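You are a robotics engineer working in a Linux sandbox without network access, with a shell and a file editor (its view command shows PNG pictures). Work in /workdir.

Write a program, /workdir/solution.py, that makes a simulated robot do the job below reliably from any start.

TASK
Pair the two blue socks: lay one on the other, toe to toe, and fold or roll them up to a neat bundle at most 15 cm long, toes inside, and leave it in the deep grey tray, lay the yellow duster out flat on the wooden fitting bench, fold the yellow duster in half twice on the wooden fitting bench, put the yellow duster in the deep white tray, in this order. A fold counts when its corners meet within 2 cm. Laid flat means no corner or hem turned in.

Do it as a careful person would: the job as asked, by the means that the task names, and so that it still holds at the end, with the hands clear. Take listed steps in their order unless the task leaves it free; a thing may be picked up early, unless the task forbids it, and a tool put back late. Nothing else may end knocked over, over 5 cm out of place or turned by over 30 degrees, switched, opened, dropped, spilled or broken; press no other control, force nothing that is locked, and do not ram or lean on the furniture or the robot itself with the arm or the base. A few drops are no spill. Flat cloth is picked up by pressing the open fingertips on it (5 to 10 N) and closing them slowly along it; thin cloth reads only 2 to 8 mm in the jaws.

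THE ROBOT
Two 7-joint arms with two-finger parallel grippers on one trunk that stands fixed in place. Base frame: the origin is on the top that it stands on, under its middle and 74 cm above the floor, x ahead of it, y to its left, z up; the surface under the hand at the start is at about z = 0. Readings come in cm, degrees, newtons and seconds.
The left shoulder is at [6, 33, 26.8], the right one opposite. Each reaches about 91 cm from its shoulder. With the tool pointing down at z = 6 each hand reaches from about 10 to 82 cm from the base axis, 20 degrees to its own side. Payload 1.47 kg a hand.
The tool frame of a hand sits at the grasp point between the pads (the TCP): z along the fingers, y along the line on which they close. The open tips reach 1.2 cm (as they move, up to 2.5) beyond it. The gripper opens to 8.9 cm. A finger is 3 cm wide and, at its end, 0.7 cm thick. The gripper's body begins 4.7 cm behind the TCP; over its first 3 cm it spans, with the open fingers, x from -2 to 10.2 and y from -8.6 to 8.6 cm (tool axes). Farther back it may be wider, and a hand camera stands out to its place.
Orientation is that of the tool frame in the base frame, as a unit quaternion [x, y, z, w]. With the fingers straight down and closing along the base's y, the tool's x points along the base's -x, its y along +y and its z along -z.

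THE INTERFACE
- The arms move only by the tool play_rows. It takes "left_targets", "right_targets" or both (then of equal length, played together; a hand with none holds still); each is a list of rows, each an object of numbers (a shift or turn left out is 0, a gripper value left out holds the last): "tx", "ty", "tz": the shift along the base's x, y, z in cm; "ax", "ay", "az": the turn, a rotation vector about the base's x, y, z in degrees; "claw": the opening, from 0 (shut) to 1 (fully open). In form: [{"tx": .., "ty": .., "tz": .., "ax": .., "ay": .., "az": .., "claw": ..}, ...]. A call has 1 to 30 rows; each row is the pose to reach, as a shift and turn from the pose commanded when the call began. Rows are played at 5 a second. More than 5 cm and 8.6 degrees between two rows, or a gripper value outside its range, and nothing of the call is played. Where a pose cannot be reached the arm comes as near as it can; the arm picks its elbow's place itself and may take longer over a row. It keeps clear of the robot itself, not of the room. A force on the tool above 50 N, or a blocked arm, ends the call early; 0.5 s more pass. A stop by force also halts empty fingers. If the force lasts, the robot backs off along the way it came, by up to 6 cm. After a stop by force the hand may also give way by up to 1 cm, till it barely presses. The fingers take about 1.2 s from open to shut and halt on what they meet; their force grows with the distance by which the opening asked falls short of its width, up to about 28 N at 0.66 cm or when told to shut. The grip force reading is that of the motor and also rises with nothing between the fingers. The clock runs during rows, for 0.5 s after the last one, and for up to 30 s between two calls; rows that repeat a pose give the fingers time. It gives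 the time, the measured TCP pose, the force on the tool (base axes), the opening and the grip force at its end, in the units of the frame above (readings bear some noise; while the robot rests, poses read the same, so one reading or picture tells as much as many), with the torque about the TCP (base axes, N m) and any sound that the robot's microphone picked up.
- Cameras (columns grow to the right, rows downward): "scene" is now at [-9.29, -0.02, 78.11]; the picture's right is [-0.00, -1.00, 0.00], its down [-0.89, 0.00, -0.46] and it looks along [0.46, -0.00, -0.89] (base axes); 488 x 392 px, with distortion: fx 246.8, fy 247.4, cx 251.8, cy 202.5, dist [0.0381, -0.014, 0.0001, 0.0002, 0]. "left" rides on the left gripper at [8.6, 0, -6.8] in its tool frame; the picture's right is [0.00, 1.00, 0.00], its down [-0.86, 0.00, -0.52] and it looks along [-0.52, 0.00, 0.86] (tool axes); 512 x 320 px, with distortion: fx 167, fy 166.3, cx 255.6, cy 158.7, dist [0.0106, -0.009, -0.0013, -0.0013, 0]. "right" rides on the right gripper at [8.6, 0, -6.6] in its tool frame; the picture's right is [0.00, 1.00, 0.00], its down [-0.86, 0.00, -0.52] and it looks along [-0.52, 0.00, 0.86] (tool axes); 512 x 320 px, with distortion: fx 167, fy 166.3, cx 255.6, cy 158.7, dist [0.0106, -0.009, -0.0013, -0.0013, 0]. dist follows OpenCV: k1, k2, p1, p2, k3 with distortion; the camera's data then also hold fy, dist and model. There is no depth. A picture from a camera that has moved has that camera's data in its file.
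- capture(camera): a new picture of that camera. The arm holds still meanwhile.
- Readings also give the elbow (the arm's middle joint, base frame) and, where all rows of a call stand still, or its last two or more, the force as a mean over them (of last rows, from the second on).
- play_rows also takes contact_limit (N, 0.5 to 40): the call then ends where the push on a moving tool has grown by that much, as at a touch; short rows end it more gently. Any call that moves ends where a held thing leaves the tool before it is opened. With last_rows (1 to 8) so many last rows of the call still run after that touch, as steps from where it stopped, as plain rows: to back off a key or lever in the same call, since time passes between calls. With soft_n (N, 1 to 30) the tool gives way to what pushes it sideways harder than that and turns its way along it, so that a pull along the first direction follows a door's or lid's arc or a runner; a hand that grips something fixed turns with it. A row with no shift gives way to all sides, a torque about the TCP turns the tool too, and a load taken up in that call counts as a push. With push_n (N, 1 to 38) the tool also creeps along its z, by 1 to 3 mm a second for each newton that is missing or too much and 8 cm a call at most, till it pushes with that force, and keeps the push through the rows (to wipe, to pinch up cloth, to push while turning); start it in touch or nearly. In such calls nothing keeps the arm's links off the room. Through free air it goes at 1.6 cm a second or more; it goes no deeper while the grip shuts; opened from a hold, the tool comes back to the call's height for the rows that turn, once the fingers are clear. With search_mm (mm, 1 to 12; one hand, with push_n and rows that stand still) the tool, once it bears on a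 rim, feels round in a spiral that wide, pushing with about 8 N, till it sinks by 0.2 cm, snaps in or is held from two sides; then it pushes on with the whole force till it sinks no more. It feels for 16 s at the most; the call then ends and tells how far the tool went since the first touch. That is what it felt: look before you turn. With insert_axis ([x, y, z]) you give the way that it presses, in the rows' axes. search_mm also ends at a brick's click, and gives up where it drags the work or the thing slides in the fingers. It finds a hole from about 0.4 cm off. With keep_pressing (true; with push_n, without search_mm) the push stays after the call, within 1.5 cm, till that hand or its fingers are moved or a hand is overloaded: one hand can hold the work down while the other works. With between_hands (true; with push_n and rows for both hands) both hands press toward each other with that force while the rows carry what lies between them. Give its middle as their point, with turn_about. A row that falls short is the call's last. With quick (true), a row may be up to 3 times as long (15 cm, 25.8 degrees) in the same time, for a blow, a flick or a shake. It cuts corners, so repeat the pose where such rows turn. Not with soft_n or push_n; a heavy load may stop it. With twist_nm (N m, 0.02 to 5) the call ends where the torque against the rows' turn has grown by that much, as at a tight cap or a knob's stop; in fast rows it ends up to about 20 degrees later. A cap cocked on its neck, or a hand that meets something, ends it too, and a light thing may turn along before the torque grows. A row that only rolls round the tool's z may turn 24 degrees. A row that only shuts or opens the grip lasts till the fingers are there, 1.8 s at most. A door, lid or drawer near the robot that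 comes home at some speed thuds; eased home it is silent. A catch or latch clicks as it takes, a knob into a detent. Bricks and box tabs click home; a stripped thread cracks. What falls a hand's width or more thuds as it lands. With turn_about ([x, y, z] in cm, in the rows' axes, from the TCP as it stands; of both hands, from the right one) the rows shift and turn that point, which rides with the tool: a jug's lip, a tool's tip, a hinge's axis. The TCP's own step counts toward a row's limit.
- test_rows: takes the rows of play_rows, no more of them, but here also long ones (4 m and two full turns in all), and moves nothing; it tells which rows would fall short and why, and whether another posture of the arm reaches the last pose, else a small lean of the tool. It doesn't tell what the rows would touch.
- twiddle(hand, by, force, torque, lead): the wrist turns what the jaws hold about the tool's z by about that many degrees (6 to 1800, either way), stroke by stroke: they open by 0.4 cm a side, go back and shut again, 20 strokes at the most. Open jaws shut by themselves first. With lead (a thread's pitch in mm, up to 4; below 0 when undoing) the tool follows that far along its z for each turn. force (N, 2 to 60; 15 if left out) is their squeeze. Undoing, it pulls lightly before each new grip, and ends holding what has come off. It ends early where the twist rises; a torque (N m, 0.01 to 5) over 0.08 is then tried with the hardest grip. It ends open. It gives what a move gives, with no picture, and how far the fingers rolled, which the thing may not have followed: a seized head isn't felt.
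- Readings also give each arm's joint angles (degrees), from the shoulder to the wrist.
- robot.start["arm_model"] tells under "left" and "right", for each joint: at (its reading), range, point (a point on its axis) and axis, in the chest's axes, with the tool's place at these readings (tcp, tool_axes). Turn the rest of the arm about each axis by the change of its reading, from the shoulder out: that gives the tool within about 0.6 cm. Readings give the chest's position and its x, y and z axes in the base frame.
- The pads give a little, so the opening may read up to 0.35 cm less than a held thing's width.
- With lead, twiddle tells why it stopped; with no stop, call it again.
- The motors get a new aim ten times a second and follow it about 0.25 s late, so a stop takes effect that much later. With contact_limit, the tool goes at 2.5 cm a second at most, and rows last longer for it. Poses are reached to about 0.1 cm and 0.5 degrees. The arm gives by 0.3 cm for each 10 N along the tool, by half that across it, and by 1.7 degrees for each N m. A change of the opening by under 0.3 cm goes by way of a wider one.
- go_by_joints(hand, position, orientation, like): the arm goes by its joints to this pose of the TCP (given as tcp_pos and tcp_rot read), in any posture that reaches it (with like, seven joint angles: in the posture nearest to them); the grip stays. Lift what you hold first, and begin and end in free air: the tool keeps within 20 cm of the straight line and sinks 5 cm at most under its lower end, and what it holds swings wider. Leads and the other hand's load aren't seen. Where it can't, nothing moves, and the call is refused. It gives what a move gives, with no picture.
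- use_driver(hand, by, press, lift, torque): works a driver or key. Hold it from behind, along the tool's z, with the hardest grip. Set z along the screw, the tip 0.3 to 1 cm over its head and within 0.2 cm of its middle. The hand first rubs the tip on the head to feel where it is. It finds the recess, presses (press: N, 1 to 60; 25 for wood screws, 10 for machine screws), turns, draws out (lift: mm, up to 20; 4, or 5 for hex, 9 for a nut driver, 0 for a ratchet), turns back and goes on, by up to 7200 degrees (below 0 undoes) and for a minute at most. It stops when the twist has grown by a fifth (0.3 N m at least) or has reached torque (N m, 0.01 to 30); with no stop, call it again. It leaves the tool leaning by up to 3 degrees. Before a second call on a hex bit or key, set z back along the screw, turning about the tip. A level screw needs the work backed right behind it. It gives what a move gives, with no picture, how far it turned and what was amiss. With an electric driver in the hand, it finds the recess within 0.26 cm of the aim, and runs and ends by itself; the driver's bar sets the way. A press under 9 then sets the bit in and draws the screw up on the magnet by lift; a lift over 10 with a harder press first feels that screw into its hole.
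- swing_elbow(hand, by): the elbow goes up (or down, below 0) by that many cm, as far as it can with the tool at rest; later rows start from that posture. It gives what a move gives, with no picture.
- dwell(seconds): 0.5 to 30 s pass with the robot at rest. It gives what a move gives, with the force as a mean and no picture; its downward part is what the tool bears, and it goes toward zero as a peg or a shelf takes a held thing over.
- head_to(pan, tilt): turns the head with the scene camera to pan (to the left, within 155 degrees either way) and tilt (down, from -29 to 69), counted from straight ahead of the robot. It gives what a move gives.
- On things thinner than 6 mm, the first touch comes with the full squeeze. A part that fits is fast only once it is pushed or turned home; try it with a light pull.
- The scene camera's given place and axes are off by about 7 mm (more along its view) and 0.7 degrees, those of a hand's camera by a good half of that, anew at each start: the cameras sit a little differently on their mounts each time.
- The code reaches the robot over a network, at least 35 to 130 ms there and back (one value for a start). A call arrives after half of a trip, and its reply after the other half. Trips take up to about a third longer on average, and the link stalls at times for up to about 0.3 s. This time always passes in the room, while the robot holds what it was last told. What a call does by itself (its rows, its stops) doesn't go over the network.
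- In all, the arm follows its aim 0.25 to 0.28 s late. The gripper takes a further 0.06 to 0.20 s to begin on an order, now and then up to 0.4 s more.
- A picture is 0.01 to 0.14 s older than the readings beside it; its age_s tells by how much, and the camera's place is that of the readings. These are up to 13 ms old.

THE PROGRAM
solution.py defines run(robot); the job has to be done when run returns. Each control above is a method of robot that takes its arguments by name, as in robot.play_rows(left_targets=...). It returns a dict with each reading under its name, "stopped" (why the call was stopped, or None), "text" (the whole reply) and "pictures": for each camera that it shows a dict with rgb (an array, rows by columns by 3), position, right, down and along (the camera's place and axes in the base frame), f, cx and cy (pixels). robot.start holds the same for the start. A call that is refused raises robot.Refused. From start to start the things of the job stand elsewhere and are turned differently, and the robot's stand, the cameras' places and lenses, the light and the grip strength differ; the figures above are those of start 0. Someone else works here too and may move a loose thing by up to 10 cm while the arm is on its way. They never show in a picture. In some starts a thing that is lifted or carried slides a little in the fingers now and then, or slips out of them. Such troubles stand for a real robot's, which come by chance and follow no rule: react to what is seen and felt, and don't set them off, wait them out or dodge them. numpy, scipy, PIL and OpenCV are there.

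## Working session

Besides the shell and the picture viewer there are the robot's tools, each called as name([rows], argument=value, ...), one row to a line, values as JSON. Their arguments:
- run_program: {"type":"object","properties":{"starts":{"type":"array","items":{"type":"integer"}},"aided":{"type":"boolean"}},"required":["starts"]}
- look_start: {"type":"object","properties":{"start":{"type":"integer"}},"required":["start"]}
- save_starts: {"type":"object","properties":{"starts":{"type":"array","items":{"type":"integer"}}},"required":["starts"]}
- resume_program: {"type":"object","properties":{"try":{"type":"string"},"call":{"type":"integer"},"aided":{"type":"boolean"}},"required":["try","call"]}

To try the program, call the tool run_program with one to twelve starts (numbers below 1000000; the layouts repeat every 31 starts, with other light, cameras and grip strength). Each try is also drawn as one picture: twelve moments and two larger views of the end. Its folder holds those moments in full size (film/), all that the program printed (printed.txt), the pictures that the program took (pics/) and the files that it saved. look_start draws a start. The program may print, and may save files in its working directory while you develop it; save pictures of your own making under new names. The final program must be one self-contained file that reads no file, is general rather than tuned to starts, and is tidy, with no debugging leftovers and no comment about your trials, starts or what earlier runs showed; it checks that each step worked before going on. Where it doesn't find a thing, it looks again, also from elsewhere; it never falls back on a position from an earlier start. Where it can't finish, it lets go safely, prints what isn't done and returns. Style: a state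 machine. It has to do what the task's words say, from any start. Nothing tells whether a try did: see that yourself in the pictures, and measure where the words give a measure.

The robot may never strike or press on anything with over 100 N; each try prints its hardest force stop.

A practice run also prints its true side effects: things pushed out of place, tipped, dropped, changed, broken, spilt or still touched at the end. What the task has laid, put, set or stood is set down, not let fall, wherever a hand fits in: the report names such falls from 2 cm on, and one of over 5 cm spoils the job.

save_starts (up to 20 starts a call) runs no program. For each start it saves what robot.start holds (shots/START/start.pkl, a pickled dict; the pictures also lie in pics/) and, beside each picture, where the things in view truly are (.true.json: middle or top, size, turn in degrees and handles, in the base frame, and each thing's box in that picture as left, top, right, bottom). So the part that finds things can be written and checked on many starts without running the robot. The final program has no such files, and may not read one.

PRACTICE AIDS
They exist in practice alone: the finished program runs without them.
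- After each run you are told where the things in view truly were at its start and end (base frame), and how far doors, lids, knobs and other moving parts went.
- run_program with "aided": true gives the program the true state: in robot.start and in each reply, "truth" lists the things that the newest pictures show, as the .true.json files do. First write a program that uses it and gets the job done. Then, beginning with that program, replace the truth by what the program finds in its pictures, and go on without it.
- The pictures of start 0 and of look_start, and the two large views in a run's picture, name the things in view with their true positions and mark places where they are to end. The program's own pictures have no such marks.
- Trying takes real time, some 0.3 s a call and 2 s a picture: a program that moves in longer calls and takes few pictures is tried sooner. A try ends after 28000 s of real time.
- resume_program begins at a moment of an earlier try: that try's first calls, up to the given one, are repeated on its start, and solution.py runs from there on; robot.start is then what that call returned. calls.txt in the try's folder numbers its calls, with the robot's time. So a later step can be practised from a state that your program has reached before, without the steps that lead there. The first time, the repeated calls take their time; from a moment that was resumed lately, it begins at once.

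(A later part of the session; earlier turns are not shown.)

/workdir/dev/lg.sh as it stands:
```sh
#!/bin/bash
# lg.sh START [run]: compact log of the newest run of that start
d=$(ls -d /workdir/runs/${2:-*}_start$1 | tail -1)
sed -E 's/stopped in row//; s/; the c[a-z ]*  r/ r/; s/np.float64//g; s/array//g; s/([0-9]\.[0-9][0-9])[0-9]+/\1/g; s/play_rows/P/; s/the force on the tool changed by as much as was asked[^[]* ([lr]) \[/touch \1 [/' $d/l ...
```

View /workdir/view/a.png

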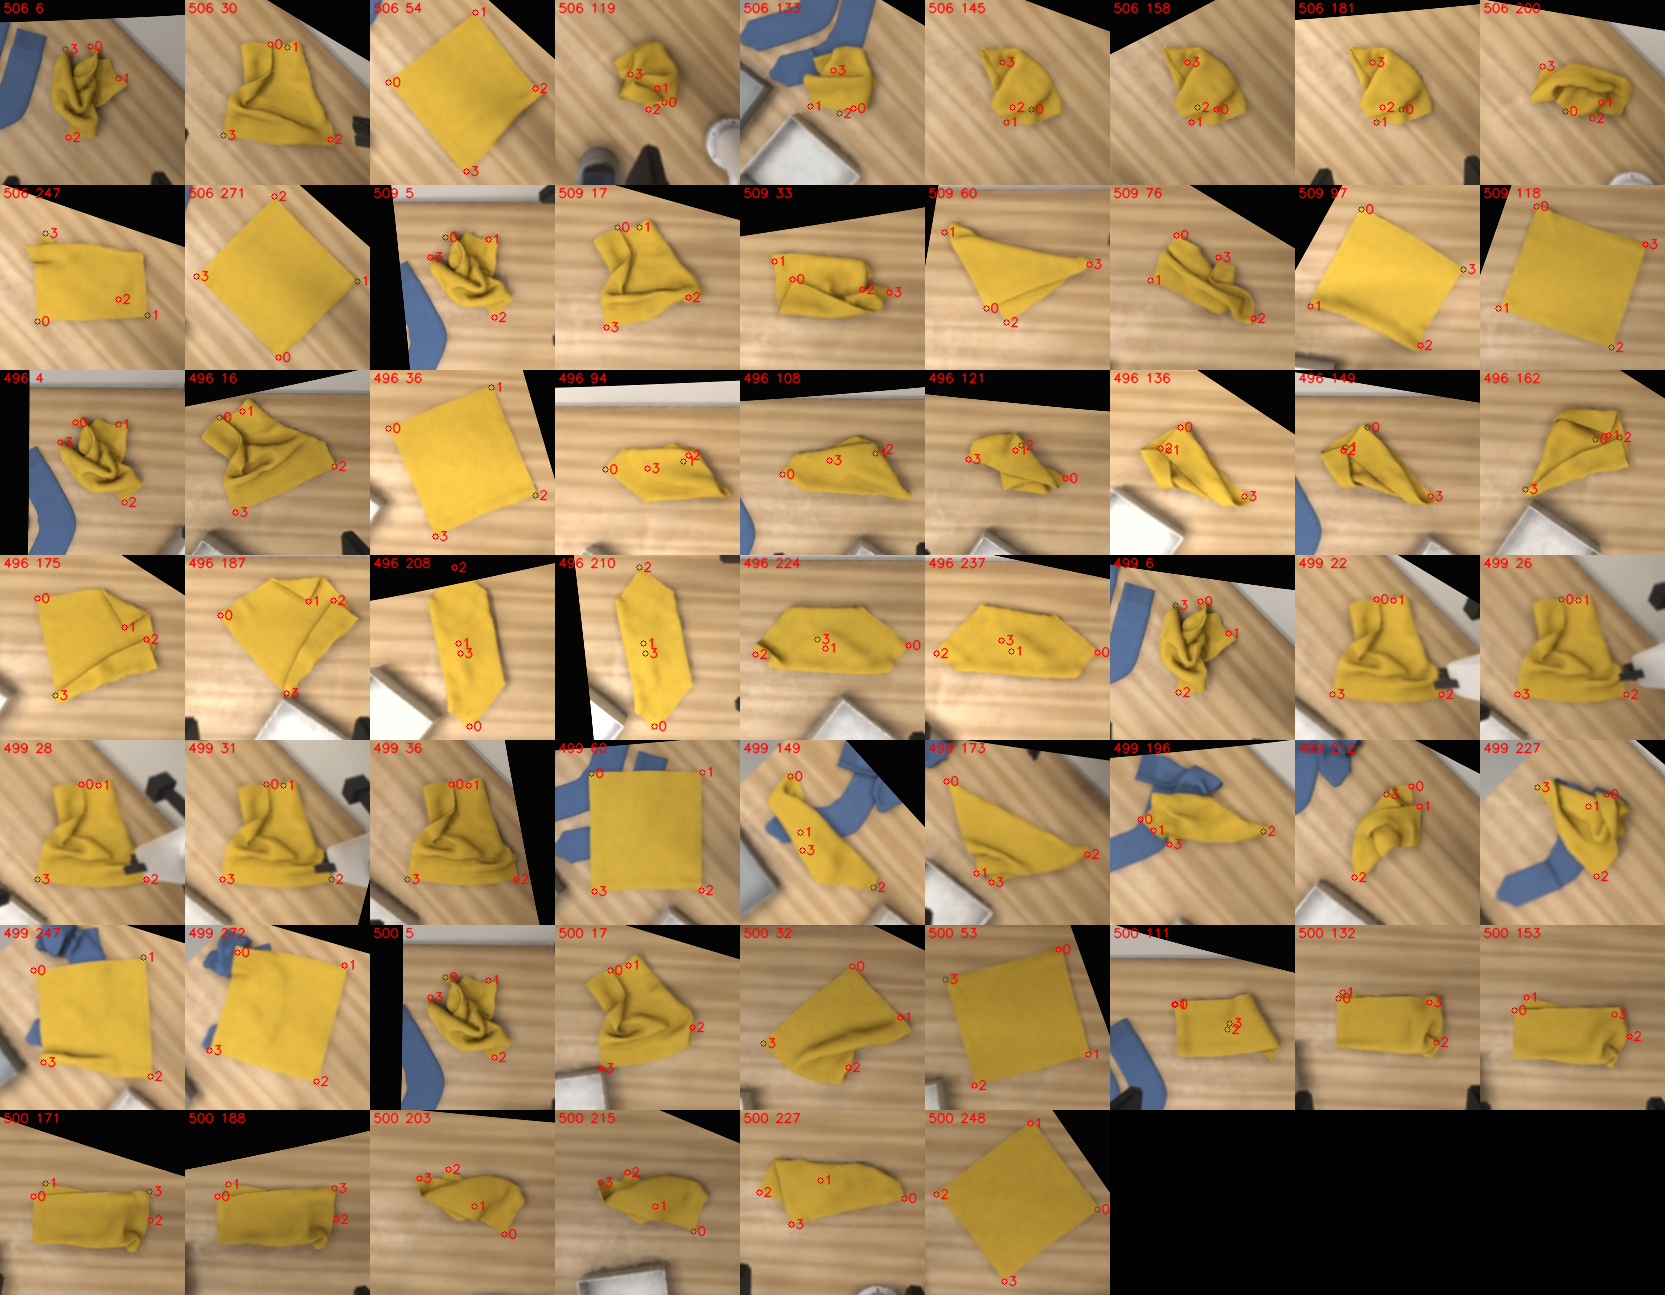

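```bash
cd /workdir; cat dev/t1.py; cat dev/t_exp.py | head -30; W=170 dev/lg.sh 506 037 | grep -v ' T ' | sed -n '68,135p'
```

```text
import sys,json,glob; 
src=''.join(open(f).read() for f in sorted(glob.glob('/workdir/src/[a-y]_*.py'))); exec(src)
np.set_printoptions(precision=2,suppress=True,linewidth=160)
def loadv(f):
    p=json.load(open(f[:-4]+'.json')); p['rgb']=cv2.imread(f)[:,:,::-1].copy(); return View(p)
def top(view,centre,half=20,z=0.3,cell=0.1):
    g=Grid(centre,half,cell); c,seen=view.from_above(g,z); im=np.clip(c-4,0,255).astype(np.uint8)[::-1,::-1].copy()
    im[~seen[::-1,::-1]]//=2
    n=im.shape[0]-1
    px=lambda p:(int(round(n-(p[1]-g.origin[1])/cell)),int(round(n-(p[0]-g.origin[0])/cell)))
    return im,px
def tile(ims,cols,out='/workdir/view/a.png'):
    h=max(i.shape[0] for i in ims); w=max(i.shape[1] for i in ims)
    ims=[np.pad(i,((0,h-i.shape[0]),(0,w-i.shape[1]),(0,0))) for i in ims]
    while len(ims)%cols: ims.append(np.zeros_like(ims[0]))
    cv2.imwrite(out,np.vstack([np.hstack(ims[i:i+cols]) for i in range(0,len(ims),cols)])[:,:,::-1])
def text(im,t,p=(3,12),c=(255,0,0)): cv2.putText(im,t,p,0,0.42,c,1,cv2.LINE_AA)
def show_duster(v,around,half=21,cell=0.1):
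    sh=cloth_in(v,is_yellow,around)
    if not sh: return top(v,around,half,cell=cell)[0]
    s=sh[0]; im,px=top(v,s.box.centre,half,cell=cell)
    for c in s.corners():
        cv2.circle(im,px(c.xy),2,(255,0,0),-1); text(im,f'{c.quality():.2f} {c.angle:.0f}',(px(c.xy)[0]-30,px(c.xy)[1]-5),(0,0,160))
    text(im,f'{s.area:.0f} {s.whole}'); return im
import pickle
def pv(f):
    d=pickle.load(open(f,'rb')); v=View.__new__(View); v.__dict__.update(d); v.rgb=v.rgb.astype(np.float32); v.blocked=np.unpackbits(d['blocked'])[:v.rgb.shape[0]*v.rgb.shape[1]].reshape(v.rgb.shape[:2])>0; return v
def views(start,pat,run='*'):
    d=sorted(glob.glob(f'/workdir/runs/{run}_start{start}'))[-1]; return sorted(glob.glob(f'{d}/views/{pat}.pkl'))
import os,sys; os.makedirs('/tmp/x_start465',exist_ok=True); os.chdir('/tmp/x_start465'); open('log.txt','w')
exec(open('/workdir/dev/fake.py').read()); exec(open('/workdir/solution.py').read())
shift_since=lambda *a:np.zeros(2); tray_gone=lambda *a:False
def poly(P):
    g=Grid(P.mean(0),30.,0.1); m=np.zeros(g.points.shape[:2],np.uint8); cv2.fillPoly(m,[((P-g.origin)/0.1).round().astype(np.int32)[:,::-1]],1); return Shape(g,m>0,np.ones_like(m,bool))
def mock(l=0):
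    r=Fake(l,False); J=Job(r); R=J.room=J.arms.room=r.room=layout(l); A=J.arms; A.travel({}); A.picture=lambda c:None; J.find_tray=lambda n:R.trays[n]
    S=Sites(R); i=S.score.argmax(); flat=poly(Box(S.centre[i],heading(S.ahead[i]),V(28.2,29.8)).corners()); J.find=lambda n:[flat]; J.inspect_duster()
    H=J.halving; J.folds=[H.over]; J.shapes=[poly(H.half.corners())]; e=unit(H.half.angle)*14
    r.truth=[dict(name='duster',top_z=1,own_corners=[[*(H.half.centre+H.over*7+e*s),z] for s,z in((1,.3),(1,.9),(-1,.9),(-1,.3))])]
    J.places['duster']=H.half
    def find(n): b=J.places['duster']; A.look(b); return [poly(Box(b.centre,H.half.angle,V(15.4,15.4)).corners())]
    J.find=find; return J,r
exec(sys.argv[1]); os.system('grep -v "^==" log.txt | cut -c1-150 | tail -%s'%os.environ.get('N',12))
     like [173, 45, -151, 167, 24, 57, 89]
[36] go_by_joints  r3 t66.8   l [31.57,-0.29,13.4] F[0.8,-0.3,0.4] w4.0 g0.1 E[9,30,56] J[44,-2,8,136,0,46,-47] M[-0.03,-0.02,0.03]
     like [52, -2, 0, 136, 0, 46, -47]
[37] capture  r1 t  left
[38] capture  r1 t  right
[39] P 4 r2 t68.5   l [31.57,-0.16,4.25] F[-0.5,-0.3,-0.1] w4.0 g0.2 E[13,25,55] J[50,10,2,140,0,30,-47] M[-0.05,0.01,-0.02] r [29.36,-24.75,4.33] F[0.0,0.0,0.6] w3.97 g0
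[40] P 6 r4 t70.3  6 (left hand): touch l [31.64,-0.2,2.79] F[-0.7,0.7,2.0] w4.0 g0.0 E[14,24,54] J[50,13,2,140,-1,28,-46] M[0.02,-0.06,-0.01]
[41] P 6 r5 t72.2  6 (right hand): touch r [29.33,-24.69,2.76] F[-0.3,0.1,3.8] w3.97 g0.1 E[-1,-23,54] J[149,27,-114,170,51,32,74] M[0.02,-0.05,0.01]
[42] P 8 r34 t81.7   l [31.68,-0.21,2.82] F[1.6,-1.1,5.0] w0.71 g8.1 E[13,24,54] J[50,13,2,140,-1,27,-46] M[0.02,-0.07,0.0] r [29.59,-24.67,2.83] F[2.7,-0.3,8.0] w1.23 g2
[43] P 15 r17 t85.4   l [40.36,18.19,31.49] F[-0.5,-0.8,0.1] w0.59 g4.9 E[2,37,56] J[35,-21,-10,123,-3,78,-38] M[0.02,0.0,-0.02] r [50.06,-3.37,30.98] F[0.2,-0.1,-0.4] w0
[44] go_by_joints  r5 t86.5   r [50.08,-3.28,31.18] F[-0.4,-0.3,0.2] w0.71 g11.1 E[0,-19,53] J[131,33,-110,118,45,53,64] M[0.0,0.07,-0.01]
     like [132, 31, -110, 119, 43, 52, 65]
[45] P 7 r8 t88.5   l [45.79,27.54,32.54] F[0.2,-0.2,-0.5] w0.59 g5.0 E[4,36,56] J[27,-16,-16,116,-4,79,-33] M[0.0,-0.01,-0.06] r [61.92,10.48,32.25] F[0.1,-0.5,-1.0] w0.
[46] P 26 r9 t90.5  7 (left hand): touch l [45.05,28.21,32.44] F[0.8,-1.8,-0.3] w0.59 g5.3 E[3,36,56] J[26,-18,-16,118,-5,79,-34] M[-0.02,-0.03,-0.02] r [62.23,9.62,32.24
[47] P 1 r3 t91.3   l [45.34,27.99,32.34] F[0.3,0.5,0.2] w0.59 g5.0 E[4,36,57] J[26,-16,-16,117,-5,79,-33] M[-0.01,0.0,-0.03] r [62.41,9.8,32.33] F[-0.4,0.2,0.3] w0.71 g1
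[48] P 20 r17 t96.0   l [21.56,4.28,3.45] F[0.0,0.1,0.2] w0.59 g5.1 E[8,29,56] J[44,-2,18,158,2,24,15] M[-0.01,0.05,-0.01] r [39.34,-13.33,3.45] F[-0.3,-0.3,-0.7] w0.71 g
[49] P 7 r8 t98.8   l [21.66,4.32,3.27] F[-0.1,0.0,-0.9] w4.52 g0.0 E[8,29,56] J[44,-2,18,158,2,24,15] M[0.0,0.0,-0.01] r [39.33,-13.31,3.25] F[0.3,0.1,0.0] w4.54 g0.0 E[
[50] P 4 r4 t100.2   l [21.49,4.41,11.38] F[-0.2,0.0,-0.1] w4.52 g0.1 E[2,35,56] J[45,-18,17,155,8,42,10] M[0.0,-0.02,-0.02] r [39.29,-13.34,11.12] F[0.4,-0.8,0.5] w4.54 
CPU 0.7
== inspect_duster0
[51] P 1 r2 t101.5   l [21.46,4.32,13.4] F[-1.1,0.1,0.9] w4.52 g0.1 E[1,36,56] J[45,-21,16,154,8,47,10] M[-0.02,0.01,0.0] r [39.32,-13.46,12.24] F[0.8,-0.2,-0.4] w8.82 g0
[52] go_by_joints  r4 t104.4   l [20.47,58.06,13.33] F[0.3,-0.3,0.8] w4.52 g0.1 E[1,25,55] J[-60,-29,0,160,0,48,0] M[0.01,0.0,-0.01]
     like [-60, -28, 0, 160, 0, 48, 0]
[53] go_by_joints  r3 t106.3   r [34.8,9.72,35.58] F[-2.1,-0.2,0.3] w8.82 g0.0 E[5,-21,54] J[116,19,-66,85,4,88,92] M[-0.04,-0.07,0.02]
     like [117, 21, -69, 84, 6, 88, 91]
[54] capture  r1 t  right
SEEN [(772, [29.7, 27.9], 39.2)]
CPU 1.1
SPREAD [36. -1.] -14.99 30.0
== spread_duster
[55] P 1 r3 t108.8   l [20.55,58.07,13.42] F[-0.6,-0.2,-0.5] w4.0 g0.0 E[1,25,55] J[-60,-29,0,160,0,48,0] M[0.0,0.01,-0.03] r [34.57,9.82,36.73] F[0.5,-0.6,0.0] w3.99 g0.
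[56] go_by_joints  r7 t113.6   r [56.73,0.77,13.39] F[-0.4,0.2,0.1] w3.99 g0.1 E[18,-16,47] J[62,38,-37,88,24,63,-109] M[0.0,-0.01,-0.01]
     like [65, 39, -41, 88, 27, 64, -111]
[57] go_by_joints  r6 t117.3   l [40.97,20.37,13.41] F[0.0,-0.3,0.5] w4.0 g0.0 E[6,33,56] J[16,-11,4,145,1,45,149] M[0.03,0.03,0.01]
     like [20, -11, 0, 145, 0, 46, 149]
[58] capture  r1 t  left
[59] capture  r1 t  right
[60] P 4 r2 t118.9   l [40.95,20.51,4.19] F[-0.2,-0.2,-0.5] w4.0 g0.1 E[13,31,56] J[16,3,4,149,-1,27,150] M[0.01,0.03,-0.02] r [56.74,0.63,4.21] F[-0.2,-0.2,0.5] w3.99 g0
[61] P 6 r4 t120.8  6 (left hand): touch l [40.91,20.61,2.78] F[-0.9,0.0,2.9] w4.05 g0.4 E[14,30,55] J[16,6,4,150,-1,24,150] M[-0.05,0.04,0.01]
[62] P 6 r6 t122.7  6 (right hand): touch r [56.85,0.6,2.78] F[-1.5,-0.2,1.9] w4.05 g0.3 E[21,-14,44] J[59,46,-32,91,29,51,-112] M[-0.05,0.04,-0.01]
[63] P 8 r33 t131.8   l [40.96,20.56,2.8] F[-0.4,-1.6,6.1] w0.6 g6.0 E[14,30,55] J[15,6,4,150,0,24,149] M[-0.08,0.07,0.02] r [56.78,0.74,2.78] F[-2.0,-1.4,6.5] w0.4 g22.7
[64] P 6 r10 t133.9   l [36.14,19.81,17.54] F[0.0,0.4,0.4] w0.57 g4.4 E[-1,35,56] J[18,-24,5,149,2,55,139] M[0.01,-0.01,0.03] r [46.96,-1.51,17.42] F[-1.1,0.1,0.1] w0.34 
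[65] go_by_joints  r4 t135.0   r [47.1,-1.53,17.74] F[0.5,-0.3,-0.4] w0.34 g22.1 E[10,-19,53] J[93,23,-62,110,23,61,-95] M[0.01,0.0,0.07]
     like [96, 25, -66, 110, 26, 62, -98]
[66] go_by_joints  r4 t136.1   r [47.07,-1.57,17.67] F[0.4,0.7,-0.8] w0.34 g21.9 E[9,-17,51] J[99,30,-71,109,31,64,-101] M[-0.04,-0.04,0.07]
     like [101, 33, -75, 109, 35, 66, -103]
[67] go_by_joints  r3 t136.9   r [47.1,-1.59,17.67] F[-0.5,0.2,0.6] w0.34 g22.3 E[8,-15,51] J[100,32,-73,109,33,65,-102] M[0.0,-0.01,0.02]
     like [102, 36, -77, 109, 38, 67, -105]
[68] go_by_joints  r3 t137.7   r [47.09,-1.57,17.66] F[-0.6,0.6,-0.1] w0.34 g22.0 E[8,-15,51] J[100,32,-73,109,33,65,-102] M[-0.06,0.04,0.07]
     like [102, 36, -77, 109, 38, 67, -105]
[69] go_by_joints  r3 t138.5   r [47.09,-1.57,17.66] F[0.3,-0.4,-0.3] w0.34 g21.7 E[8,-15,51] J[100,32,-73,109,33,65,-102] M[-0.02,0.02,0.06]
     like [102, 36, -77, 109, 38, 67, -105]
[70] go_by_joints  r3 t139.3   r [47.09,-1.57,17.66] F[-0.1,-0.9,-0.2] w0.34 g21.8 E[8,-15,51] J[100,32,-73,109,33,65,-102] M[-0.01,-0.01,0.05]
     like [102, 36, -77, 109, 38, 67, -105]
[71] go_by_joints  r3 t140.1   r [47.09,-1.57,17.66] F[-0.6,0.1,1.0] w0.34 g22.0 E[8,-15,51] J[100,32,-73,109,33,65,-102] M[0.0,-0.03,0.09]
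     like [102, 36, -77, 109, 38, 67, -105]
[72] P 5 r9 t141.8   l [31.07,19.47,28.47] F[-0.1,-0.4,-0.2] w0.57 g4.8 E[-7,38,53] J[22,-39,4,141,3,78,130] M[0.01,0.0,-0.01] r [37.02,-4.27,28.52] F[-0.3,0.9,-0.1] w0.3
[73] go_by_joints  r4 t142.8   r [36.96,-4.14,28.41] F[0.0,0.8,-0.5] w0.34 g21.8 E[-1,-24,54] J[151,26,-119,118,23,76,-80] M[-0.01,0.01,0.07]
     like [154, 23, -121, 118, 21, 75, -78]
[74] P 2 r6 t143.8   l [28.54,18.96,30.42] F[0.0,-0.9,-0.2] w0.57 g3.8 E[-9,40,52] J[26,-43,4,140,3,82,127] M[0.02,0.01,0.02] r [31.96,-5.11,30.48] F[-0.1,0.1,-0.1] w0.34
[75] go_by_joints  r4 t144.6   r [31.74,-5.14,30.43] F[0.9,0.5,0.0] w0.34 g22.1 E[-6,-24,52] J[158,37,-128,122,29,84,-77] M[0.01,-0.02,0.0]
     like [162, 36, -130, 123, 27, 83, -76]
[76] go_by_joints  r3 t145.4   r [31.75,-5.13,30.42] F[-0.2,-0.1,0.2] w0.34 g21.6 E[-6,-24,52] J[158,37,-128,122,29,84,-77] M[-0.03,-0.03,0.06]
     like [162, 36, -130, 123, 27, 83, -76]
[77] go_by_joints  r3 t146.2   r [31.75,-5.13,30.43] F[-0.1,-0.3,0.2] w0.34 g21.7 E[-6,-24,52] J[158,37,-128,122,29,84,-77] M[-0.02,-0.01,0.06]
     like [162, 36, -130, 123, 27, 83, -76]
[78] go_by_joints  r3 t147.0   r [31.75,-5.13,30.43] F[0.6,0.1,-0.9] w0.34 g21.4 E[-6,-24,52] J[158,37,-128,122,29,84,-77] M[0.0,0.0,0.06]
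     like [162, 36, -130, 123, 27, 83, -76]
```

```bash
cd /workdir; sed -n '1,543p' src/a_geometry.py | sed -n '95,543p'
```

```text
def normal(a, b):
    """The cross product in space."""
    return a[..., [1, 2, 0]] * b[..., [2, 0, 1]] - a[..., [2, 0, 1]] * b[..., [1, 2, 0]]


def mixed(a, b, angle):
    """The direction that lies at an angle from a toward b."""
    angle = np.radians(angle)[..., None]
    return a * np.cos(angle) + b * np.sin(angle)


def angle_about(axis, a, b):
    return np.degrees(np.arctan2(dot(normal(a, b), axis), dot(a, b) - dot(a, axis) * dot(b, axis)))


def turned(v, angle):
    c, s = unit(angle)
    return np.asarray(v) @ np.array([[c, s], [-s, c]])


def raised(xy, z):
    xy, z = np.broadcast_arrays(xy, np.asarray(z)[..., None])
    return np.concatenate([xy, z[..., :1]], -1)


def fit_line(points):
    """Middle and direction of the best line through points, pointing from the first to the last."""
    middle = points.mean(axis=0)
    along = np.linalg.svd(points - middle, full_matrices=False)[2][0]
    return middle, along if along @ (points[-1] - points[0]) >= 0 else -along


def meet(a, b):
    """Where two lines, each given as (point, direction), cross."""
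    slope = cross(a[1], b[1])
    return a[0] + a[1] * cross(b[0] - a[0], b[1]) / (slope if abs(slope) > 1e-6 else 1e-6)


def finger_length(opening):
    """How far the fingertips reach beyond the TCP: they swing forward as they close."""
    return 5.5 * np.sqrt(1 - (0.6448 - (OPEN - opening) / 11) ** 2) - 3.0


@dataclass
class Pose:
    """A hand's pose: where its fingertips are, the heading of its camera side (the jaws close
    across that), and the heading and angle by which the fingers lean from straight down."""
    xy: np.ndarray
    z: float
    turn: float
    lean: np.ndarray = field(default_factory=lambda: np.zeros(2))
    swivel: float = 0.0     # by which the elbow is swung to the left of its usual place

    def rotation(self):
        tilt = Rotation.from_rotvec([self.lean[1], -self.lean[0], 0.0], degrees=True)
        return tilt * Rotation.from_euler("yz", [180.0, self.turn - 180.0], degrees=True)

    def axes(self):
        """The directions of the camera side, of the jaws' closing and of the fingers. The fields may be arrays."""
        way, (cos, sin) = direction(self.lean), np.moveaxis(unit(norm(self.lean)), -1, 0)
        level = [raised(v + way * (dot(v, way) * (cos - 1))[..., None], dot(v, way) * sin) for v in (unit(self.turn), unit(self.turn + 90))]
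        return *level, raised(way * sin[..., None], -cos)

    def gripper(self, opening):
        """Points on the outside of the fingers and on the lower edges of the gripper's body."""
        back = np.arange(0.0, 7.1, 0.7)
        out = np.minimum(opening / 2 + FINGER_END + 0.53 * back, 8.6)
        points = [(x, side * y, -b) for x in (-1.5, 1.5) for side in (-1, 1) for y, b in zip(out, back)]
        points += [(x, y, -4.7 - finger_length(opening)) for x in np.linspace(-2.0, 10.2, 6) for y in (-3.5, 0.0, 3.5)]
        return raised(self.xy, self.z)[..., None, :] + np.array(points) @ np.stack(np.broadcast_arrays(*self.axes()), -2)

    def tcp(self, opening):
        return raised(self.xy, self.z) - finger_length(opening) * self.axes()[2]

    def toward(self, other, share):
        return Pose(self.xy + (other.xy - self.xy) * share, self.z + (other.z - self.z) * share,
                    self.turn + (other.turn - self.turn) * share, self.lean + (other.lean - self.lean) * share)

    def at(self, index):
        """One pose or several out of a pose whose fields are arrays."""
        shape = np.broadcast_shapes(self.xy.shape[:-1], np.shape(self.z), np.shape(self.turn), self.lean.shape[:-1])
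        xy, lean = (np.broadcast_to(v, shape + (2,))[index] for v in (self.xy, self.lean))
        z, turn, swivel = (np.broadcast_to(v, shape)[index] for v in (self.z, self.turn, self.swivel))
        return Pose(xy, z, turn, lean, swivel)

    def roll(self, hand):
        """Roughly how far the hand is turned from having its camera side away from the shoulder."""
        return self.turn - heading(self.xy - SHOULDER[hand][:2])

    def shifted(self, by=(0.0, 0.0), up=0.0):
        return replace(self, xy=self.xy + by, z=self.z + up)

    @staticmethod
    def stacked(poses):
        return Pose(*(np.array([getattr(pose, name) for pose in poses]) for name in ("xy", "z", "turn", "lean")))

    @staticmethod
    def of_tool(tcp, rotation, opening):
        fingers = rotation.apply([0.0, 0.0, 1.0])
        lean = direction(fingers[:2]) * np.degrees(np.arccos(np.clip(-fingers[2], -1, 1)))
        upright = Rotation.from_rotvec([-lean[1], lean[0], 0.0], degrees=True) * rotation
        tip = tcp + fingers * finger_length(opening)
        return Pose(tip[:2], float(tip[2]), heading(upright.apply([1.0, 0.0, 0.0])), lean)


@dataclass
class Box:
    """A rectangle on the bench."""
    centre: np.ndarray
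    angle: float
    size: np.ndarray

    def local(self, xy):
        return turned(xy - self.centre, -self.angle)

    def distance(self, xy):
        """How far points are outside it; below zero inside."""
        beyond = np.abs(self.local(xy)) - self.size / 2
        return norm(np.maximum(beyond, 0.0)) + np.minimum(beyond.max(axis=-1), 0.0)

    def corners(self):
        return self.centre + turned(np.array([[1, 1], [-1, 1], [-1, -1], [1, -1]]) * self.size / 2, self.angle)

    @staticmethod
    def around(points):
        """The least rectangle round points, with its long side first."""
        centre, size, angle = cv2.minAreaRect(np.asarray(points, np.float32))
        return Box(np.array(centre), angle + 90 * (size[0] < size[1]), np.array(sorted(size, reverse=True)))


class Balls:
    """Balls that cover something. Their centres may have leading axes, for many places at once."""

    def __init__(self, centres, radii):
        self.centres, self.radii = np.asarray(centres, float), np.asarray(radii, float)

    def gap(self, other):
        apart = norm(self.centres[..., :, None, :] - other.centres[..., None, :, :])
        return (apart - self.radii[:, None] - other.radii).min(axis=(-1, -2))


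class Arm(Balls):
    """An arm in one posture or many. It is given by the directions of its upper arm, of the elbow's
    hinge, of its forearm and from the wrist joint to the flange, and by the tool's axes."""
    RADII = np.array([8.8, 6.7, 6.5, 5.0, 6.0, 5.5, 10.5, 7.5, 4.5, 5.0, 5.0])
    RIDGE_RADII = np.array([6.0, 6.0, 5.2, 5.0, 5.0, 5.5, 5.0])
    HAND = slice(-3, None)

    def __init__(self, hand, upper, hinge, fore, offset, tool):
        self.hand, self.upper, self.hinge, self.fore, self.offset, self.tool = hand, upper, hinge, fore, offset, tool
        camera, across, fingers = tool
        elbow = self.elbow = SHOULDER[hand] + UPPER_ARM[0] * upper + UPPER_ARM[1] * normal(hinge, upper)
        wrist = self.wrist = elbow + FOREARM[0] * fore + FOREARM[1] * normal(hinge, fore)
        flange = self.flange = wrist + WRIST_OFFSET * offset
        self.tip = flange + HAND_LENGTH * fingers
        body, hub, tube = self.tip - 9.5 * fingers, elbow - 9.0 * hinge, wrist - 24.3 * fore
        parts = [SHOULDER[hand] + 15.5 * upper, elbow - 8.0 * hinge, elbow + 1.5 * hinge, *(wrist - back * fore for back in (28.0, 21.0, 11.0)),
                 wrist, flange, body + 8.6 * camera, body + 3.0 * across, body - 3.0 * across]
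        ridge = [*(hub + (tube - hub) * share for share in (0.4, 0.7, 1.0)), wrist - 16.0 * fore, wrist - 8.0 * fore, wrist, flange]
        super().__init__(np.stack(np.broadcast_arrays(*parts), -2), self.RADII)
        self.ridge = Balls(np.stack(np.broadcast_arrays(*ridge), -2), self.RIDGE_RADII)     # a closer fit of its highest parts
        self.limits = np.inf        # how far it is from the ends of its reach

    @staticmethod
    def at_joints(hand, joints):
        x, y, z = np.eye(3)
        links = []
        for number, angle in enumerate(np.moveaxis(joints, -1, 0)):
            if number % 2:
                z, x = mixed(z, x, angle), mixed(x, z, -angle)
            else:
                x, y = mixed(x, y, -SIGN[hand] * angle), mixed(y, x, SIGN[hand] * angle)
            links.append((x, y, z))
        arm = Arm(hand, links[2][2], links[3][1], links[3][2], -links[5][0], (-x, -y, z))
        arm.joint_axes = [y if number % 2 else -SIGN[hand] * z for number, (_, y, z) in enumerate(links)]
        return arm

    @staticmethod
    def at_pose(hand, pose, swivel):
        """The arm whose elbow is swung from straight up to the left by an angle."""
        tool = pose.axes()
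        flange = raised(pose.xy, pose.z) - HAND_LENGTH * tool[2] - SHOULDER[hand]
        knuckle = normal(UP, flange)
        for _ in range(3):
            offset = direction(normal(tool[2], knuckle))
            wrist = flange - WRIST_OFFSET * offset
            span, line = norm(wrist), direction(wrist)
            left = direction(normal(UP, line))
            hinge = mixed(left, normal(left, line), swivel)
            rise, fall = (np.degrees(np.arccos(np.clip((a ** 2 + span ** 2 - b ** 2) / (2 * a * span), -1, 1)))
                          for a, b in permutations([norm(UPPER_ARM), norm(FOREARM)]))
            upper, fore = (mixed(line, normal(line, hinge), angle) for angle in (heading(UPPER_ARM) + rise, heading(FOREARM) - fall))
            knuckle = normal(fore, tool[2])
            knuckle = knuckle * dot(knuckle, hinge)[..., None] + 0.02 * hinge
        arm = Arm(hand, upper, hinge, fore, offset, tool)
        roll = wrap(angle_about(tool[2], tool[0], offset), pose.roll(hand))
        arm.limits = np.min(np.broadcast_arrays(span - WRIST_SPAN[0], WRIST_SPAN[1] - span, (ROLL_LIMIT - np.abs(roll)) / 3,
                                                dot(wrist[..., :2], direction(flange[..., :2])) - 3.0), axis=0)
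        return arm

    def swivel(self):
        line = direction(self.wrist - SHOULDER[self.hand])
        return angle_about(line, self.hinge, normal(UP, line))

    def joints(self):
        """The two sets of joint angles for it, with the shoulder bent forward and backward."""
        sign, (camera, _, fingers) = -SIGN[self.hand], self.tool
        knuckle, sets = normal(self.offset, fingers), []
        for way in (1, -1):
            pivot = direction(normal(UP, self.upper)) * way
            turns = ((sign * UP, np.array([0.0, 1.0, 0.0]), pivot), (pivot, UP, self.upper), (sign * self.upper, pivot, self.hinge),
                     (self.hinge, self.upper, self.fore), (sign * self.fore, self.hinge, knuckle), (knuckle, self.fore, fingers),
                     (sign * fingers, self.offset, camera))
            sets.append(np.stack([angle_about(*turn) for turn in turns], -1))
        return wrap(np.array(sets), JOINT_RANGE.mean(axis=0))

    def pose(self, opening):
        return Pose.of_tool(self.tip - finger_length(0.0) * self.tool[2], Rotation.from_matrix(self.tool).inv(), opening)


def in_range(joints):
    """By how many degrees postures are within the joints' ranges."""
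    return np.minimum(joints - JOINT_RANGE[0], JOINT_RANGE[1] - joints).min(axis=-1)


def follow(hand, joints, poses, opening):
    """The joint angles at which an arm passes poses when it moves its joints as little as it can."""
    def least_step(jacobian, error):
        return np.degrees(jacobian @ np.linalg.solve(jacobian.T @ jacobian + 1e-4 * np.eye(6), error))

    passed = []
    for pose in poses:
        tcp, rotation = pose.tcp(opening), pose.rotation()
        for _ in range(2):
            arm = Arm.at_joints(hand, joints)
            now, axes = arm.tip - finger_length(0.0) * arm.tool[2], np.array(arm.joint_axes)
            levers = now - np.array([SHOULDER[hand]] * 3 + [arm.elbow, arm.wrist, arm.wrist, arm.flange])
            jacobian = np.hstack([normal(axes, levers) / 100, axes])
            error = np.r_[(tcp - now) / 100, (rotation * Rotation.from_matrix(arm.tool)).as_rotvec()]
            step = least_step(jacobian, error)
            stuck = np.clip(joints + step, *JOINT_RANGE) != joints + step
            joints = np.clip(joints + (least_step(jacobian * ~stuck[:, None], error) if stuck.any() else step), *JOINT_RANGE)
        passed.append(joints)
    return np.array(passed)


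class Room:
    """The bench, the walls that may stand along it, the trays on it, and how the arms best keep clear of these."""

    def __init__(self, bench):
        self.bench = bench
        self.trays = {}
        normals = unit(bench.angle + np.arange(4) * 90.0)
        offsets = normals @ bench.centre + np.tile(bench.size / 2, 2)
        back = 1 if offsets[1] > offsets[3] else 3
        right_end = 0 if normals[0, 1] < normals[2, 1] else 2
        self.wall_normals = normals[[back, right_end]]
        self.wall_offsets = np.maximum(offsets[[back, right_end]], self.wall_normals @ SHOULDER["right"][:2] + Arm.RADII[0] + 0.7)
        self.swivel = {hand: self.best_swivel(hand) for hand in HANDS}
        self.home = {hand: self.aside(hand) for hand in HANDS}
        self.idle = {hand: self.arm(hand, self.home[hand]) for hand in HANDS}

    def best_swivel(self, hand):
        """An elbow that would stand under the shelf is kept swung away from the wall, and any other straight up."""
        under_shelf = self.wall_offsets[0] - SHOULDER[hand][:2] @ self.wall_normals[0] < SHELF_DEPTH + 15.0
        return -SWIVEL * np.sign(self.wall_normals[0, 1]) * under_shelf

    def arm(self, hand, pose):
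        return Arm.at_pose(hand, pose, self.swivel[hand] + pose.swivel)

    def aside(self, hand, box=None, other=None):
        """Where an idle hand waits: far to its own side, and clear of a box at which the other arm looks."""
        bearing, reach, swivel = (v.ravel() for v in np.meshgrid(SIGN[hand] * np.arange(-45.0, 61.0, 5.0), np.arange(29.0, 62.0, 2.0), (0.0, SWIVEL)))
        poses = Pose(SHOULDER[hand][:2] + reach[:, None] * unit(bearing), CLEAR, bearing, swivel=swivel)
        arm = self.arm(hand, poses)
        score = SIGN[hand] * poses.xy[:, 1] - reach - swivel / 3 + 30 * np.minimum(self.clearance(arm), 1.0)
        if box:
            score += 8 * np.minimum(box.distance(poses.xy), 10.0) + 30 * np.minimum(arm.gap(other), 3.0)
        return poses.at(score.argmax())

    def off_trays(self, xy):
        return np.min([tray.distance(xy) for tray in self.trays.values()], axis=0) if self.trays else np.inf

    def off_obstacles(self, xy):
        """How far points of the bench top are from the trays and the robot's own feet."""
        feet = [norm(xy - foot[:2]) - 7.5 for foot in (*SHOULDER.values(), np.zeros(2))]
        return np.minimum(np.min(feet, axis=0), self.off_trays(xy))

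    def free(self, xy):
        """How far points are inside the clear part of the bench top."""
        return np.minimum(-self.bench.distance(xy), self.off_obstacles(xy))

    def off_walls(self, arm):
        """How far each part of an arm is from the walls and the shelf. The narrow room under the shelf counts double."""
        gaps = self.wall_offsets - arm.centres[..., :2] @ self.wall_normals.T - arm.radii[:, None]
        before = self.wall_offsets[0] - SHELF_DEPTH - arm.ridge.centres[..., :2] @ self.wall_normals[0]
        under = SHELF_HEIGHT - arm.ridge.centres[..., 2]
        off_shelf = np.hypot(np.maximum(before, 0.0), np.maximum(under, 0.0)) + np.minimum(np.maximum(before, under), 0.0) - arm.ridge.radii
        return np.concatenate([np.minimum(gaps[..., 0], gaps[..., 1]), 2 * off_shelf], axis=-1)

    def off_rims(self, pose, opening):
        """How far the gripper is from the walls of the trays, be it inside or outside them."""
        points = pose.gripper(opening)
        over = np.maximum(points[..., 2] - TRAY_HEIGHT, 0.0)
        return np.min([np.hypot(tray.distance(points[..., :2]), over).min(axis=-1) for tray in self.trays.values()], axis=0) - 0.5

    def off_robot(self, arm):
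        """How far an arm is from the robot's fixed parts."""
        xy = arm.centres[..., :2]
        off_bases = [(norm(xy - base[:2]) - ARM_BASE - arm.radii)[..., Arm.HAND].min(axis=-1) for base in SHOULDER.values()]
        off_shoulder = arm.gap(Balls([SHOULDER[OTHER[arm.hand]]], [SHOULDER_BULK]))
        return np.min([(norm(xy) - MAST - arm.radii).min(axis=-1), off_shoulder, *off_bases], axis=0)

    def clearance(self, arm):
        """The room, in cm, that an arm has left to its own limits, the robot and the walls."""
        return np.minimum(arm.limits, np.minimum(self.off_walls(arm).min(axis=-1), self.off_robot(arm)))

    def margin(self, hand, pose, alone=False):
        """An arm's clearance at poses, and when it works alone also that to the other arm at home."""
        arm = self.arm(hand, pose)
        return np.minimum(self.clearance(arm), arm.gap(self.idle[OTHER[hand]])) if alone else self.clearance(arm)

    def leaning(self, hand, pose, alone=False):
        """The least extra lean, away from the shoulder or toward it, that brings poses within
        reach, and the margin that they have with it."""
        margin = np.array(self.margin(hand, pose))
        lean, short = np.array(pose.at(...).lean), margin < 0
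        if short.any():
            tight, extras = pose.at(short), np.r_[0.0, np.outer((5, 10, 15, 20, 26, 32, 38, 45), (1, -1)).ravel()][:, None]
            leans = tight.lean + extras[..., None] * direction(tight.xy - SHOULDER[hand][:2])
            margins = self.margin(hand, replace(tight, lean=leans))
            pick = np.argmax(np.minimum(margins, 0.0) + (margins >= 0) - np.abs(extras) / 50 - 99 * (norm(leans) > 55), axis=0), range(short.sum())
            lean[short], margin[short] = leans[pick], margins[pick]
        return lean, self.margin(hand, replace(pose, lean=lean), alone) if alone else margin

    def within_reach(self, hand, pose):
        return replace(pose, lean=self.leaning(hand, pose)[0])

    def eased(self, hand, rows):
        """Rows of poses with a smoothly changing extra lean where they would be out of reach."""
        poses = Pose.stacked(rows)
        if self.margin(hand, poses).min() >= 0:
            return rows
        extras = np.arange(-60.0, 61.0, 5.0)
        leans = poses.lean[:, None] + extras[:, None] * direction(poses.xy - SHOULDER[hand][:2])[:, None]
        margins = self.margin(hand, Pose(poses.xy[:, None], poses.z[:, None], poses.turn[:, None], leans))
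        costs = 10 * np.maximum(0.3 - margins, 0.0) + np.abs(extras) / 100 + np.maximum(norm(leans) - 55.0, 0.0)
        change = np.abs(extras[:, None] - extras)
        change = np.where(change <= 10, change ** 2 / 500, np.inf)
        total, origins = np.where(extras == 0, 0.0, np.inf), []
        for cost in costs:
            origins.append((total + change).argmin(axis=1))
            total = (total + change).min(axis=1) + cost
        picks = [(total + np.abs(extras) / 10).argmin()]
        for origin in origins[:0:-1]:
            picks.append(origin[picks[-1]])
        return [replace(row, lean=lean[pick]) for row, lean, pick in zip(rows, leans, picks[::-1])]

    def rows(self, starts, paths, step):
        """The rows that take the hands along paths, leaning where they have to."""
        leant = {hand: self.within_reach(hand, Pose.stacked(path)) for hand, path in paths.items()}
        rows = in_rows(starts, {hand: map(leant[hand].at, range(len(path))) for hand, path in paths.items()}, step)
        return in_rows(starts, {hand: self.eased(hand, rows[hand]) for hand in rows}, 4.8, 8.3)

    def ease_of(self, starts, paths):
        """How well one hand or both can follow paths: zero at best, and far below where they cannot."""
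        rows = {hand: Pose.stacked(rows) for hand, rows in self.rows(starts, paths, 4.0).items()}
        scores = [6 * min(self.margin(hand, poses, alone=len(rows) == 1).min(), 0.0) - norm(poses.lean).max() / 30 for hand, poses in rows.items()]
        if len(rows) == 2:
            scores.append(self.apart(rows).min() - 2.0)
        return min(scores)

    def apart(self, poses):
        """The gap between the two arms at their poses."""
        return self.arm("left", poses["left"]).gap(self.arm("right", poses["right"]))

    def postures(self, hand, pose, opening):
        """The sets of joint angles with which an arm takes a pose."""
        sets = self.arm(hand, pose).joints()
        usable = in_range(sets) >= min(in_range(sets).max(), 4.0)
        return np.array([follow(hand, joints, [pose], opening)[0] for joints in sets[usable]])

    def cramp(self, hand, starts, ends, other):
        """How cramped moves by the joints are: near zero for a short one through free air."""
        arm = Arm.at_joints(hand, sweep(starts, ends))
        first, last = arm.tip[..., :1, :], arm.tip[..., -1:, :]
        bow, gaps = norm(arm.tip - sweep(first[..., 0, :], last[..., 0, :])), arm.gap(other)
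        sag = np.maximum(np.minimum(first, last)[..., 2] - 3.0, CLEAR - 2.0) - arm.tip[..., 2]
        others = np.stack([1.0 - self.off_robot(arm), 2.5 - gaps, (8.0 - gaps) / 30, (bow - 16.0) / 2, sag], -1)
        lacks = np.maximum(np.concatenate([1.0 - self.off_walls(arm), others], -1), 0.0)
        beyond_ends = np.maximum(lacks - sweep(lacks[..., 0, :], lacks[..., -1, :]), 0.0)
        return (beyond_ends + lacks / 4).sum(axis=(-1, -2)) + np.abs(ends - starts).max(axis=-1) / 400

    def stops(self, hand, z, roll):
        """Roomy postures by way of which an arm may travel."""
        bearing, reach, swivel = (v.ravel() for v in np.meshgrid(SIGN[hand] * np.arange(-90.0, 61.0, 15.0), np.arange(29.0, 70.0, 8.0), (-30.0, 0.0, 30.0)))
        arm = Arm.at_pose(hand, Pose(SHOULDER[hand][:2] + reach[:, None] * unit(bearing), z, bearing + roll), swivel)
        sets = arm.joints()
        return sets[(self.clearance(arm) > 0.5) & (in_range(sets) > 4.0)]

    def route(self, hand, start, ends, other):
        """The least cramped way from a posture to one of several, direct or with one or two stops: its cramp and its postures."""
        backward = 0.5 * (ends[:, 1] < 0) * (self.swivel[hand] != 0)        # from there the elbow would rise on the way out
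        direct = self.cramp(hand, start, ends, other) + backward
        ways = [(direct.min(), [ends[direct.argmin()]])]
        if direct.min() > 2 * STOP:
            z = max(Arm.at_joints(hand, np.array([start, ends[0]])).tip[:, 2].min(), CLEAR)
            stops = self.stops(hand, z, np.clip(SIGN[hand] * (start[6] + ends[0, 6]) / 2, -140.0, 140.0))
            out, onward = self.cramp(hand, start, stops, other) + STOP, self.cramp(hand, stops[:, None], ends, other) + backward
            end, onward = ends[onward.argmin(axis=1)], onward.min(axis=1)
            ways += [(out[i] + onward[i], [stops[i], end[i]]) for i in np.argsort(out + onward)[:1]]
            if min(cramp for cramp, _ in ways) > 4 * STOP:
                i, j = (v.ravel() for v in np.meshgrid(np.argsort(out)[:16], np.argsort(onward)[:16]))
                total = out[i] + self.cramp(hand, stops[i], stops[j], other) + STOP + onward[j]
                ways += [(total[k], [stops[i[k]], stops[j[k]], end[j[k]]]) for k in np.argsort(total)[:1]]
        return min(ways, key=lambda way: way[0])


def sweep(start, end):
    """Evenly spaced steps from start to end, along a new axis before the last."""
    return start[..., None, :] + (end - start)[..., None, :] * np.linspace(0.0, 1.0, 15)[:, None]


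def in_rows(starts, paths, step, most_swing=7.8):
    """Paths cut into rows of step cm at most, so that both hands pass their poses together."""
    rows = {hand: [] for hand in paths}
    for goals in zip(*paths.values()):
        goals, count = dict(zip(paths, goals)), 1
        for hand, goal in goals.items():
            swing = np.hypot(goal.turn - starts[hand].turn, norm(goal.lean - starts[hand].lean))
            way = norm(goal.tcp(0.0) - starts[hand].tcp(0.0))
            count = max(count, int(np.ceil(way / step)), int(np.ceil(swing / most_swing)))
        for hand, goal in goals.items():
            rows[hand] += [starts[hand].toward(goal, k / count) for k in range(1, count + 1)]
        starts = goals
    return rows


def unwound(hand, pose):
    """The same pose with its turn counted so that the wrist is not rolled past its stop."""
    return replace(pose, turn=pose.turn + wrap(pose.roll(hand)) - pose.roll(hand))


def by_finger(xy, z, side, turn, tilt, opening):
    """The pose that has the finger on one side at a place, and higher than the other by a tilt."""
    cos, sin = unit(tilt)
    return Pose(xy - side * cos * opening / 2, z - sin * opening / 2, turn, side * tilt)
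```

```bash
cd /workdir; W=200 dev/lg.sh 506 037 | grep -v ' T ' | grep -v like | sed -n '111,160p' | sed -E 's/F\[[^]]*\] //g; s/ M\[[^]]*\]?//g; s/ g[0-9.]+//g'; echo; W=200 dev/lg.sh 507 037 | grep -v ' T ' | tail -32 | sed -E 's/F\[[^]]*\] //g; s/ M\[[^]]*\]?//g; s/ g[0-9.]+//g' | head -16
```

```text
[93] go_by_joints  r2 t159.6   r [26.54,-6.17,32.48] w0.34 E[-12,-23,49] J[162,49,-134,125,33,93,-72]
[94] go_by_joints  r2 t160.4   r [26.54,-6.17,32.48] w0.34 E[-12,-23,49] J[162,49,-134,125,33,93,-72]
[95] P 1 r3 t161.2   l [24.58,17.72,32.31] w0.57 E[-10,42,50] J[31,-48,5,139,4,88,122] r [23.27,-6.7,32.48] w0.34 E[-14,-22,45] J[160,5
[96] go_by_joints  r4 t162.2   r [23.28,-6.52,32.48] w0.34 E[-14,-25,48] J[168,52,-137,128,33,95,-66]
[97] P 1 r3 t163.0   l [22.96,17.19,32.33] w0.57 E[-10,43,50] J[33,-50,6,140,5,89,120] r [20.1,-6.89,32.37] w0.34 E[-16,-24,44] J[166,6
[98] P 1 r3 t163.8   l [21.44,16.49,32.38] w0.57 E[-11,43,49] J[35,-51,7,141,6,90,119] r [16.95,-7.33,32.36] w0.34 E[-18,-23,40] J[164,7
[99] P 2 r4 t164.8   l [19.88,15.95,32.35] w0.57 E[-11,44,49] J[37,-52,8,141,6,91,117] r [13.68,-7.62,32.37] w0.34 E[-20,-21,37] J[162,79
[100] P 1 r3 t165.7   l [19.97,16.14,32.45] w0.57 E[-11,44,49] J[37,-53,8,141,6,91,117] r [13.56,-7.89,32.35] w0.34 E[-19,-21,36] J[161,
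[101] go_by_joints  r3 t166.7   r [13.51,-7.86,32.4] w0.34 E[-20,-25,39] J[170,74,-142,132,40,111,-55]
[102] P 1 r3 t167.5   l [20.01,16.34,32.43] w0.57 E[-11,44,49] J[37,-53,8,141,6,91,117] r [13.43,-8.03,32.38] w0.34 E[-20,-25,39] J[1
[103] P 1 r3 t168.3   l [20.05,16.51,32.41] w0.57 E[-11,45,49] J[37,-53,7,141,6,92,116] r [13.37,-8.18,32.51] w0.34 E[-20,-24,38] J[168,
[104] P 1 r3 t169.2   l [20.04,16.68,32.4] w0.57 E[-11,45,49] J[37,-53,7,142,6,92,116] r [13.35,-8.36,32.5] w0.34 E[-20,-23,37] J[166,77,-
[105] P 1 r2 t170.0   l [20.1,16.85,32.36] w0.57 E[-11,45,48] J[37,-54,7,142,6,92,116] r [13.3,-8.52,32.51] w0.34 E[-20,-23,37] J[164,79
[106] P 19 r7 t172.1  8 (left hand): the held thing left the tool; the commanded pose is now the   l [20.39,18.19,32.47] w0.0 E[-11,45,48] J[36,-55,5,142,4,93,114]
SETBACK  8 (left hand): the held thing left the tool; the commanded pose is now the measured one
[107] go_by_joints  r8 t174.4   r [34.01,-25.49,13.45] w0.34 E[-6,-23,52] J[153,38,-137,159,31,55,-24]
[108] go_by_joints  r10 t177.6   l [20.48,58.09,13.39] w0.0 E[1,25,55] J[-60,-28,0,160,0,48,0]
[109] go_by_joints  r10 t180.0   r [43.62,4.11,13.43] w0.34 E[8,-15,51] J[97,31,-60,110,31,58,-38]
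[110] go_by_joints  r10 t182.6   r [34.0,-25.43,13.44] w0.34 E[-3,-35,55] J[15,-28,0,160,0,48,-18]
[111] go_by_joints  r6 t184.2   r [19.0,-12.69,32.49] w0.34 E[-11,-42,50] J[32,-50,15,139,12,90,-15]
[112] P 30 r22 t190.8   r [19.05,-12.71,17.67] w0.34 E[-10,-43,50] J[35,-49,21,162,17,66,-16]
[113] P 28 r22 t197.0  28 (right hand): touch r [19.03,-12.69,5.11] w0.34 E[-2,-36,55] J[36,-26,28,174,23,32,-16]
[114] P 7 r16 t200.4   l [20.52,58.09,13.28] w4.45 E[1,25,55] J[-60,-28,0,160,0,48,0] r [18.98,-12.77,5.04] w4.5 E[-3,-36,55] J[37,-26,28,
[115] P 4 r5 t201.8   l [20.31,58.1,21.3] w4.45 E[-1,22,54] J[-60,-36,-1,151,0,65,0] r [18.98,-12.84,12.96] w4.5 E[-9,-42,51] J[37,-45,23,
== inspect_duster0
[116] P 1 r2 t203.1   r [18.98,-12.83,12.2] w8.89 E[-8,-41,51] J[37,-43,23,169,20,53,-15]
[117] go_by_joints  r1 t204.2   l [20.49,58.12,13.3] w4.45 E[1,25,55] J[-59,-28,-1,160,-1,48,1]
[118] go_by_joints  r3 t206.7   r [29.61,1.43,35.57] w8.89 E[-3,-29,55] J[2,-24,49,112,6,79,69]
[119] capture  r1 t  right
SEEN [(201, [16.7, 15.7], 18.4)]
CPU 0.2
== drag_duster
[120] P 1 r2 t208.8   l [20.5,58.0,13.4] w3.98 E[1,25,55] J[-59,-29,-1,160,-1,48,1]
[121] go_by_joints  r4 t211.6   r [33.99,-25.49,12.22] w8.89 E[-4,-25,54] J[-22,-33,40,160,27,50,-21]
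[122] go_by_joints  r1 t212.8   l [26.56,53.46,13.38] w3.98 E[-1,27,55] J[-44,-28,-1,160,-1,48,1]
[123] go_by_joints  r5 t216.5   l [25.87,-5.32,13.36] w3.98 E[8,28,56] J[56,0,7,133,0,46,0]
[124] capture  r1 t  left
[125] P 3 r5 t218.6   l [25.28,-4.92,4.8] w3.98 E[11,24,55] J[56,11,7,138,-3,32,3]
[126] P 7 r6 t220.3  6 (left hand): touch l [25.47,-4.97,3.52] w3.98 E[12,23,54] J[56,13,7,138,-3,30,3]
[127] P 8 r28 t228.7   l [25.48,-4.84,3.19] w0.67 E[12,23,54] J[55,13,7,139,-3,28,3]
[128] P 17 r17 t232.7   l [55.99,38.19,3.42] w0.58 E[23,31,51] J[13,25,-19,120,14,37,-96]
[129] P 7 r16 t235.7   l [55.95,38.08,3.31] w4.47 E[23,31,51] J[13,25,-19,121,14,36,-96]
[130] P 4 r6 t237.1   l [55.89,37.88,11.23] w4.47 E[19,31,54] J[14,15,-21,119,8,47,-91]
CPU 1.1
== inspect_duster0
[131] P 1 r2 t238.4   l [55.95,38.0,12.08] w8.89 E[18,32,54] J[14,15,-21,118,7,48,-91]
[132] go_by_joints  r3 t240.4   l [42.02,30.16,35.68] w8.89 E[-5,33,54] J[1,-32,0,128,7,72,-32]
[133] capture  r1 t  left
SEEN [(215, [17.2, 16.5], 18.9)]
CPU 0.2

SETBACK the right hand fell short
== inspect_duster3
[104] P 1 r1 t203.3   r [17.21,18.27,9.65] w4.01 E[10,-18,52] J[74,21,4,112,-2,49,-3]
SETBACK the right hand fell short
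== inspect_duster3
[105] P 1 r1 t204.3   r [17.21,18.27,9.65] w4.01 E[10,-18,52] J[74,21,4,112,-2,49,-3]
SETBACK the right hand fell short
== inspect_duster3
[106] P 1 r2 t205.2   r [17.21,18.27,9.65] w4.01 E[10,-18,52] J[74,21,4,112,-2,49,-3]
SETBACK the right hand fell short
== inspect_duster3
[107] P 1 r1 t206.2   r [17.21,18.27,9.65] w4.01 E[10,-18,52] J[74,21,4,112,-2,49,-3]
SETBACK the right hand fell short
== inspect_duster3
[108] P 1 r1 t207.1   r [17.21,18.27,9.65] w4.01 E[10,-18,52] J[74,21,4,112,-2,49,-3]
SETBACK the right hand fell short
```

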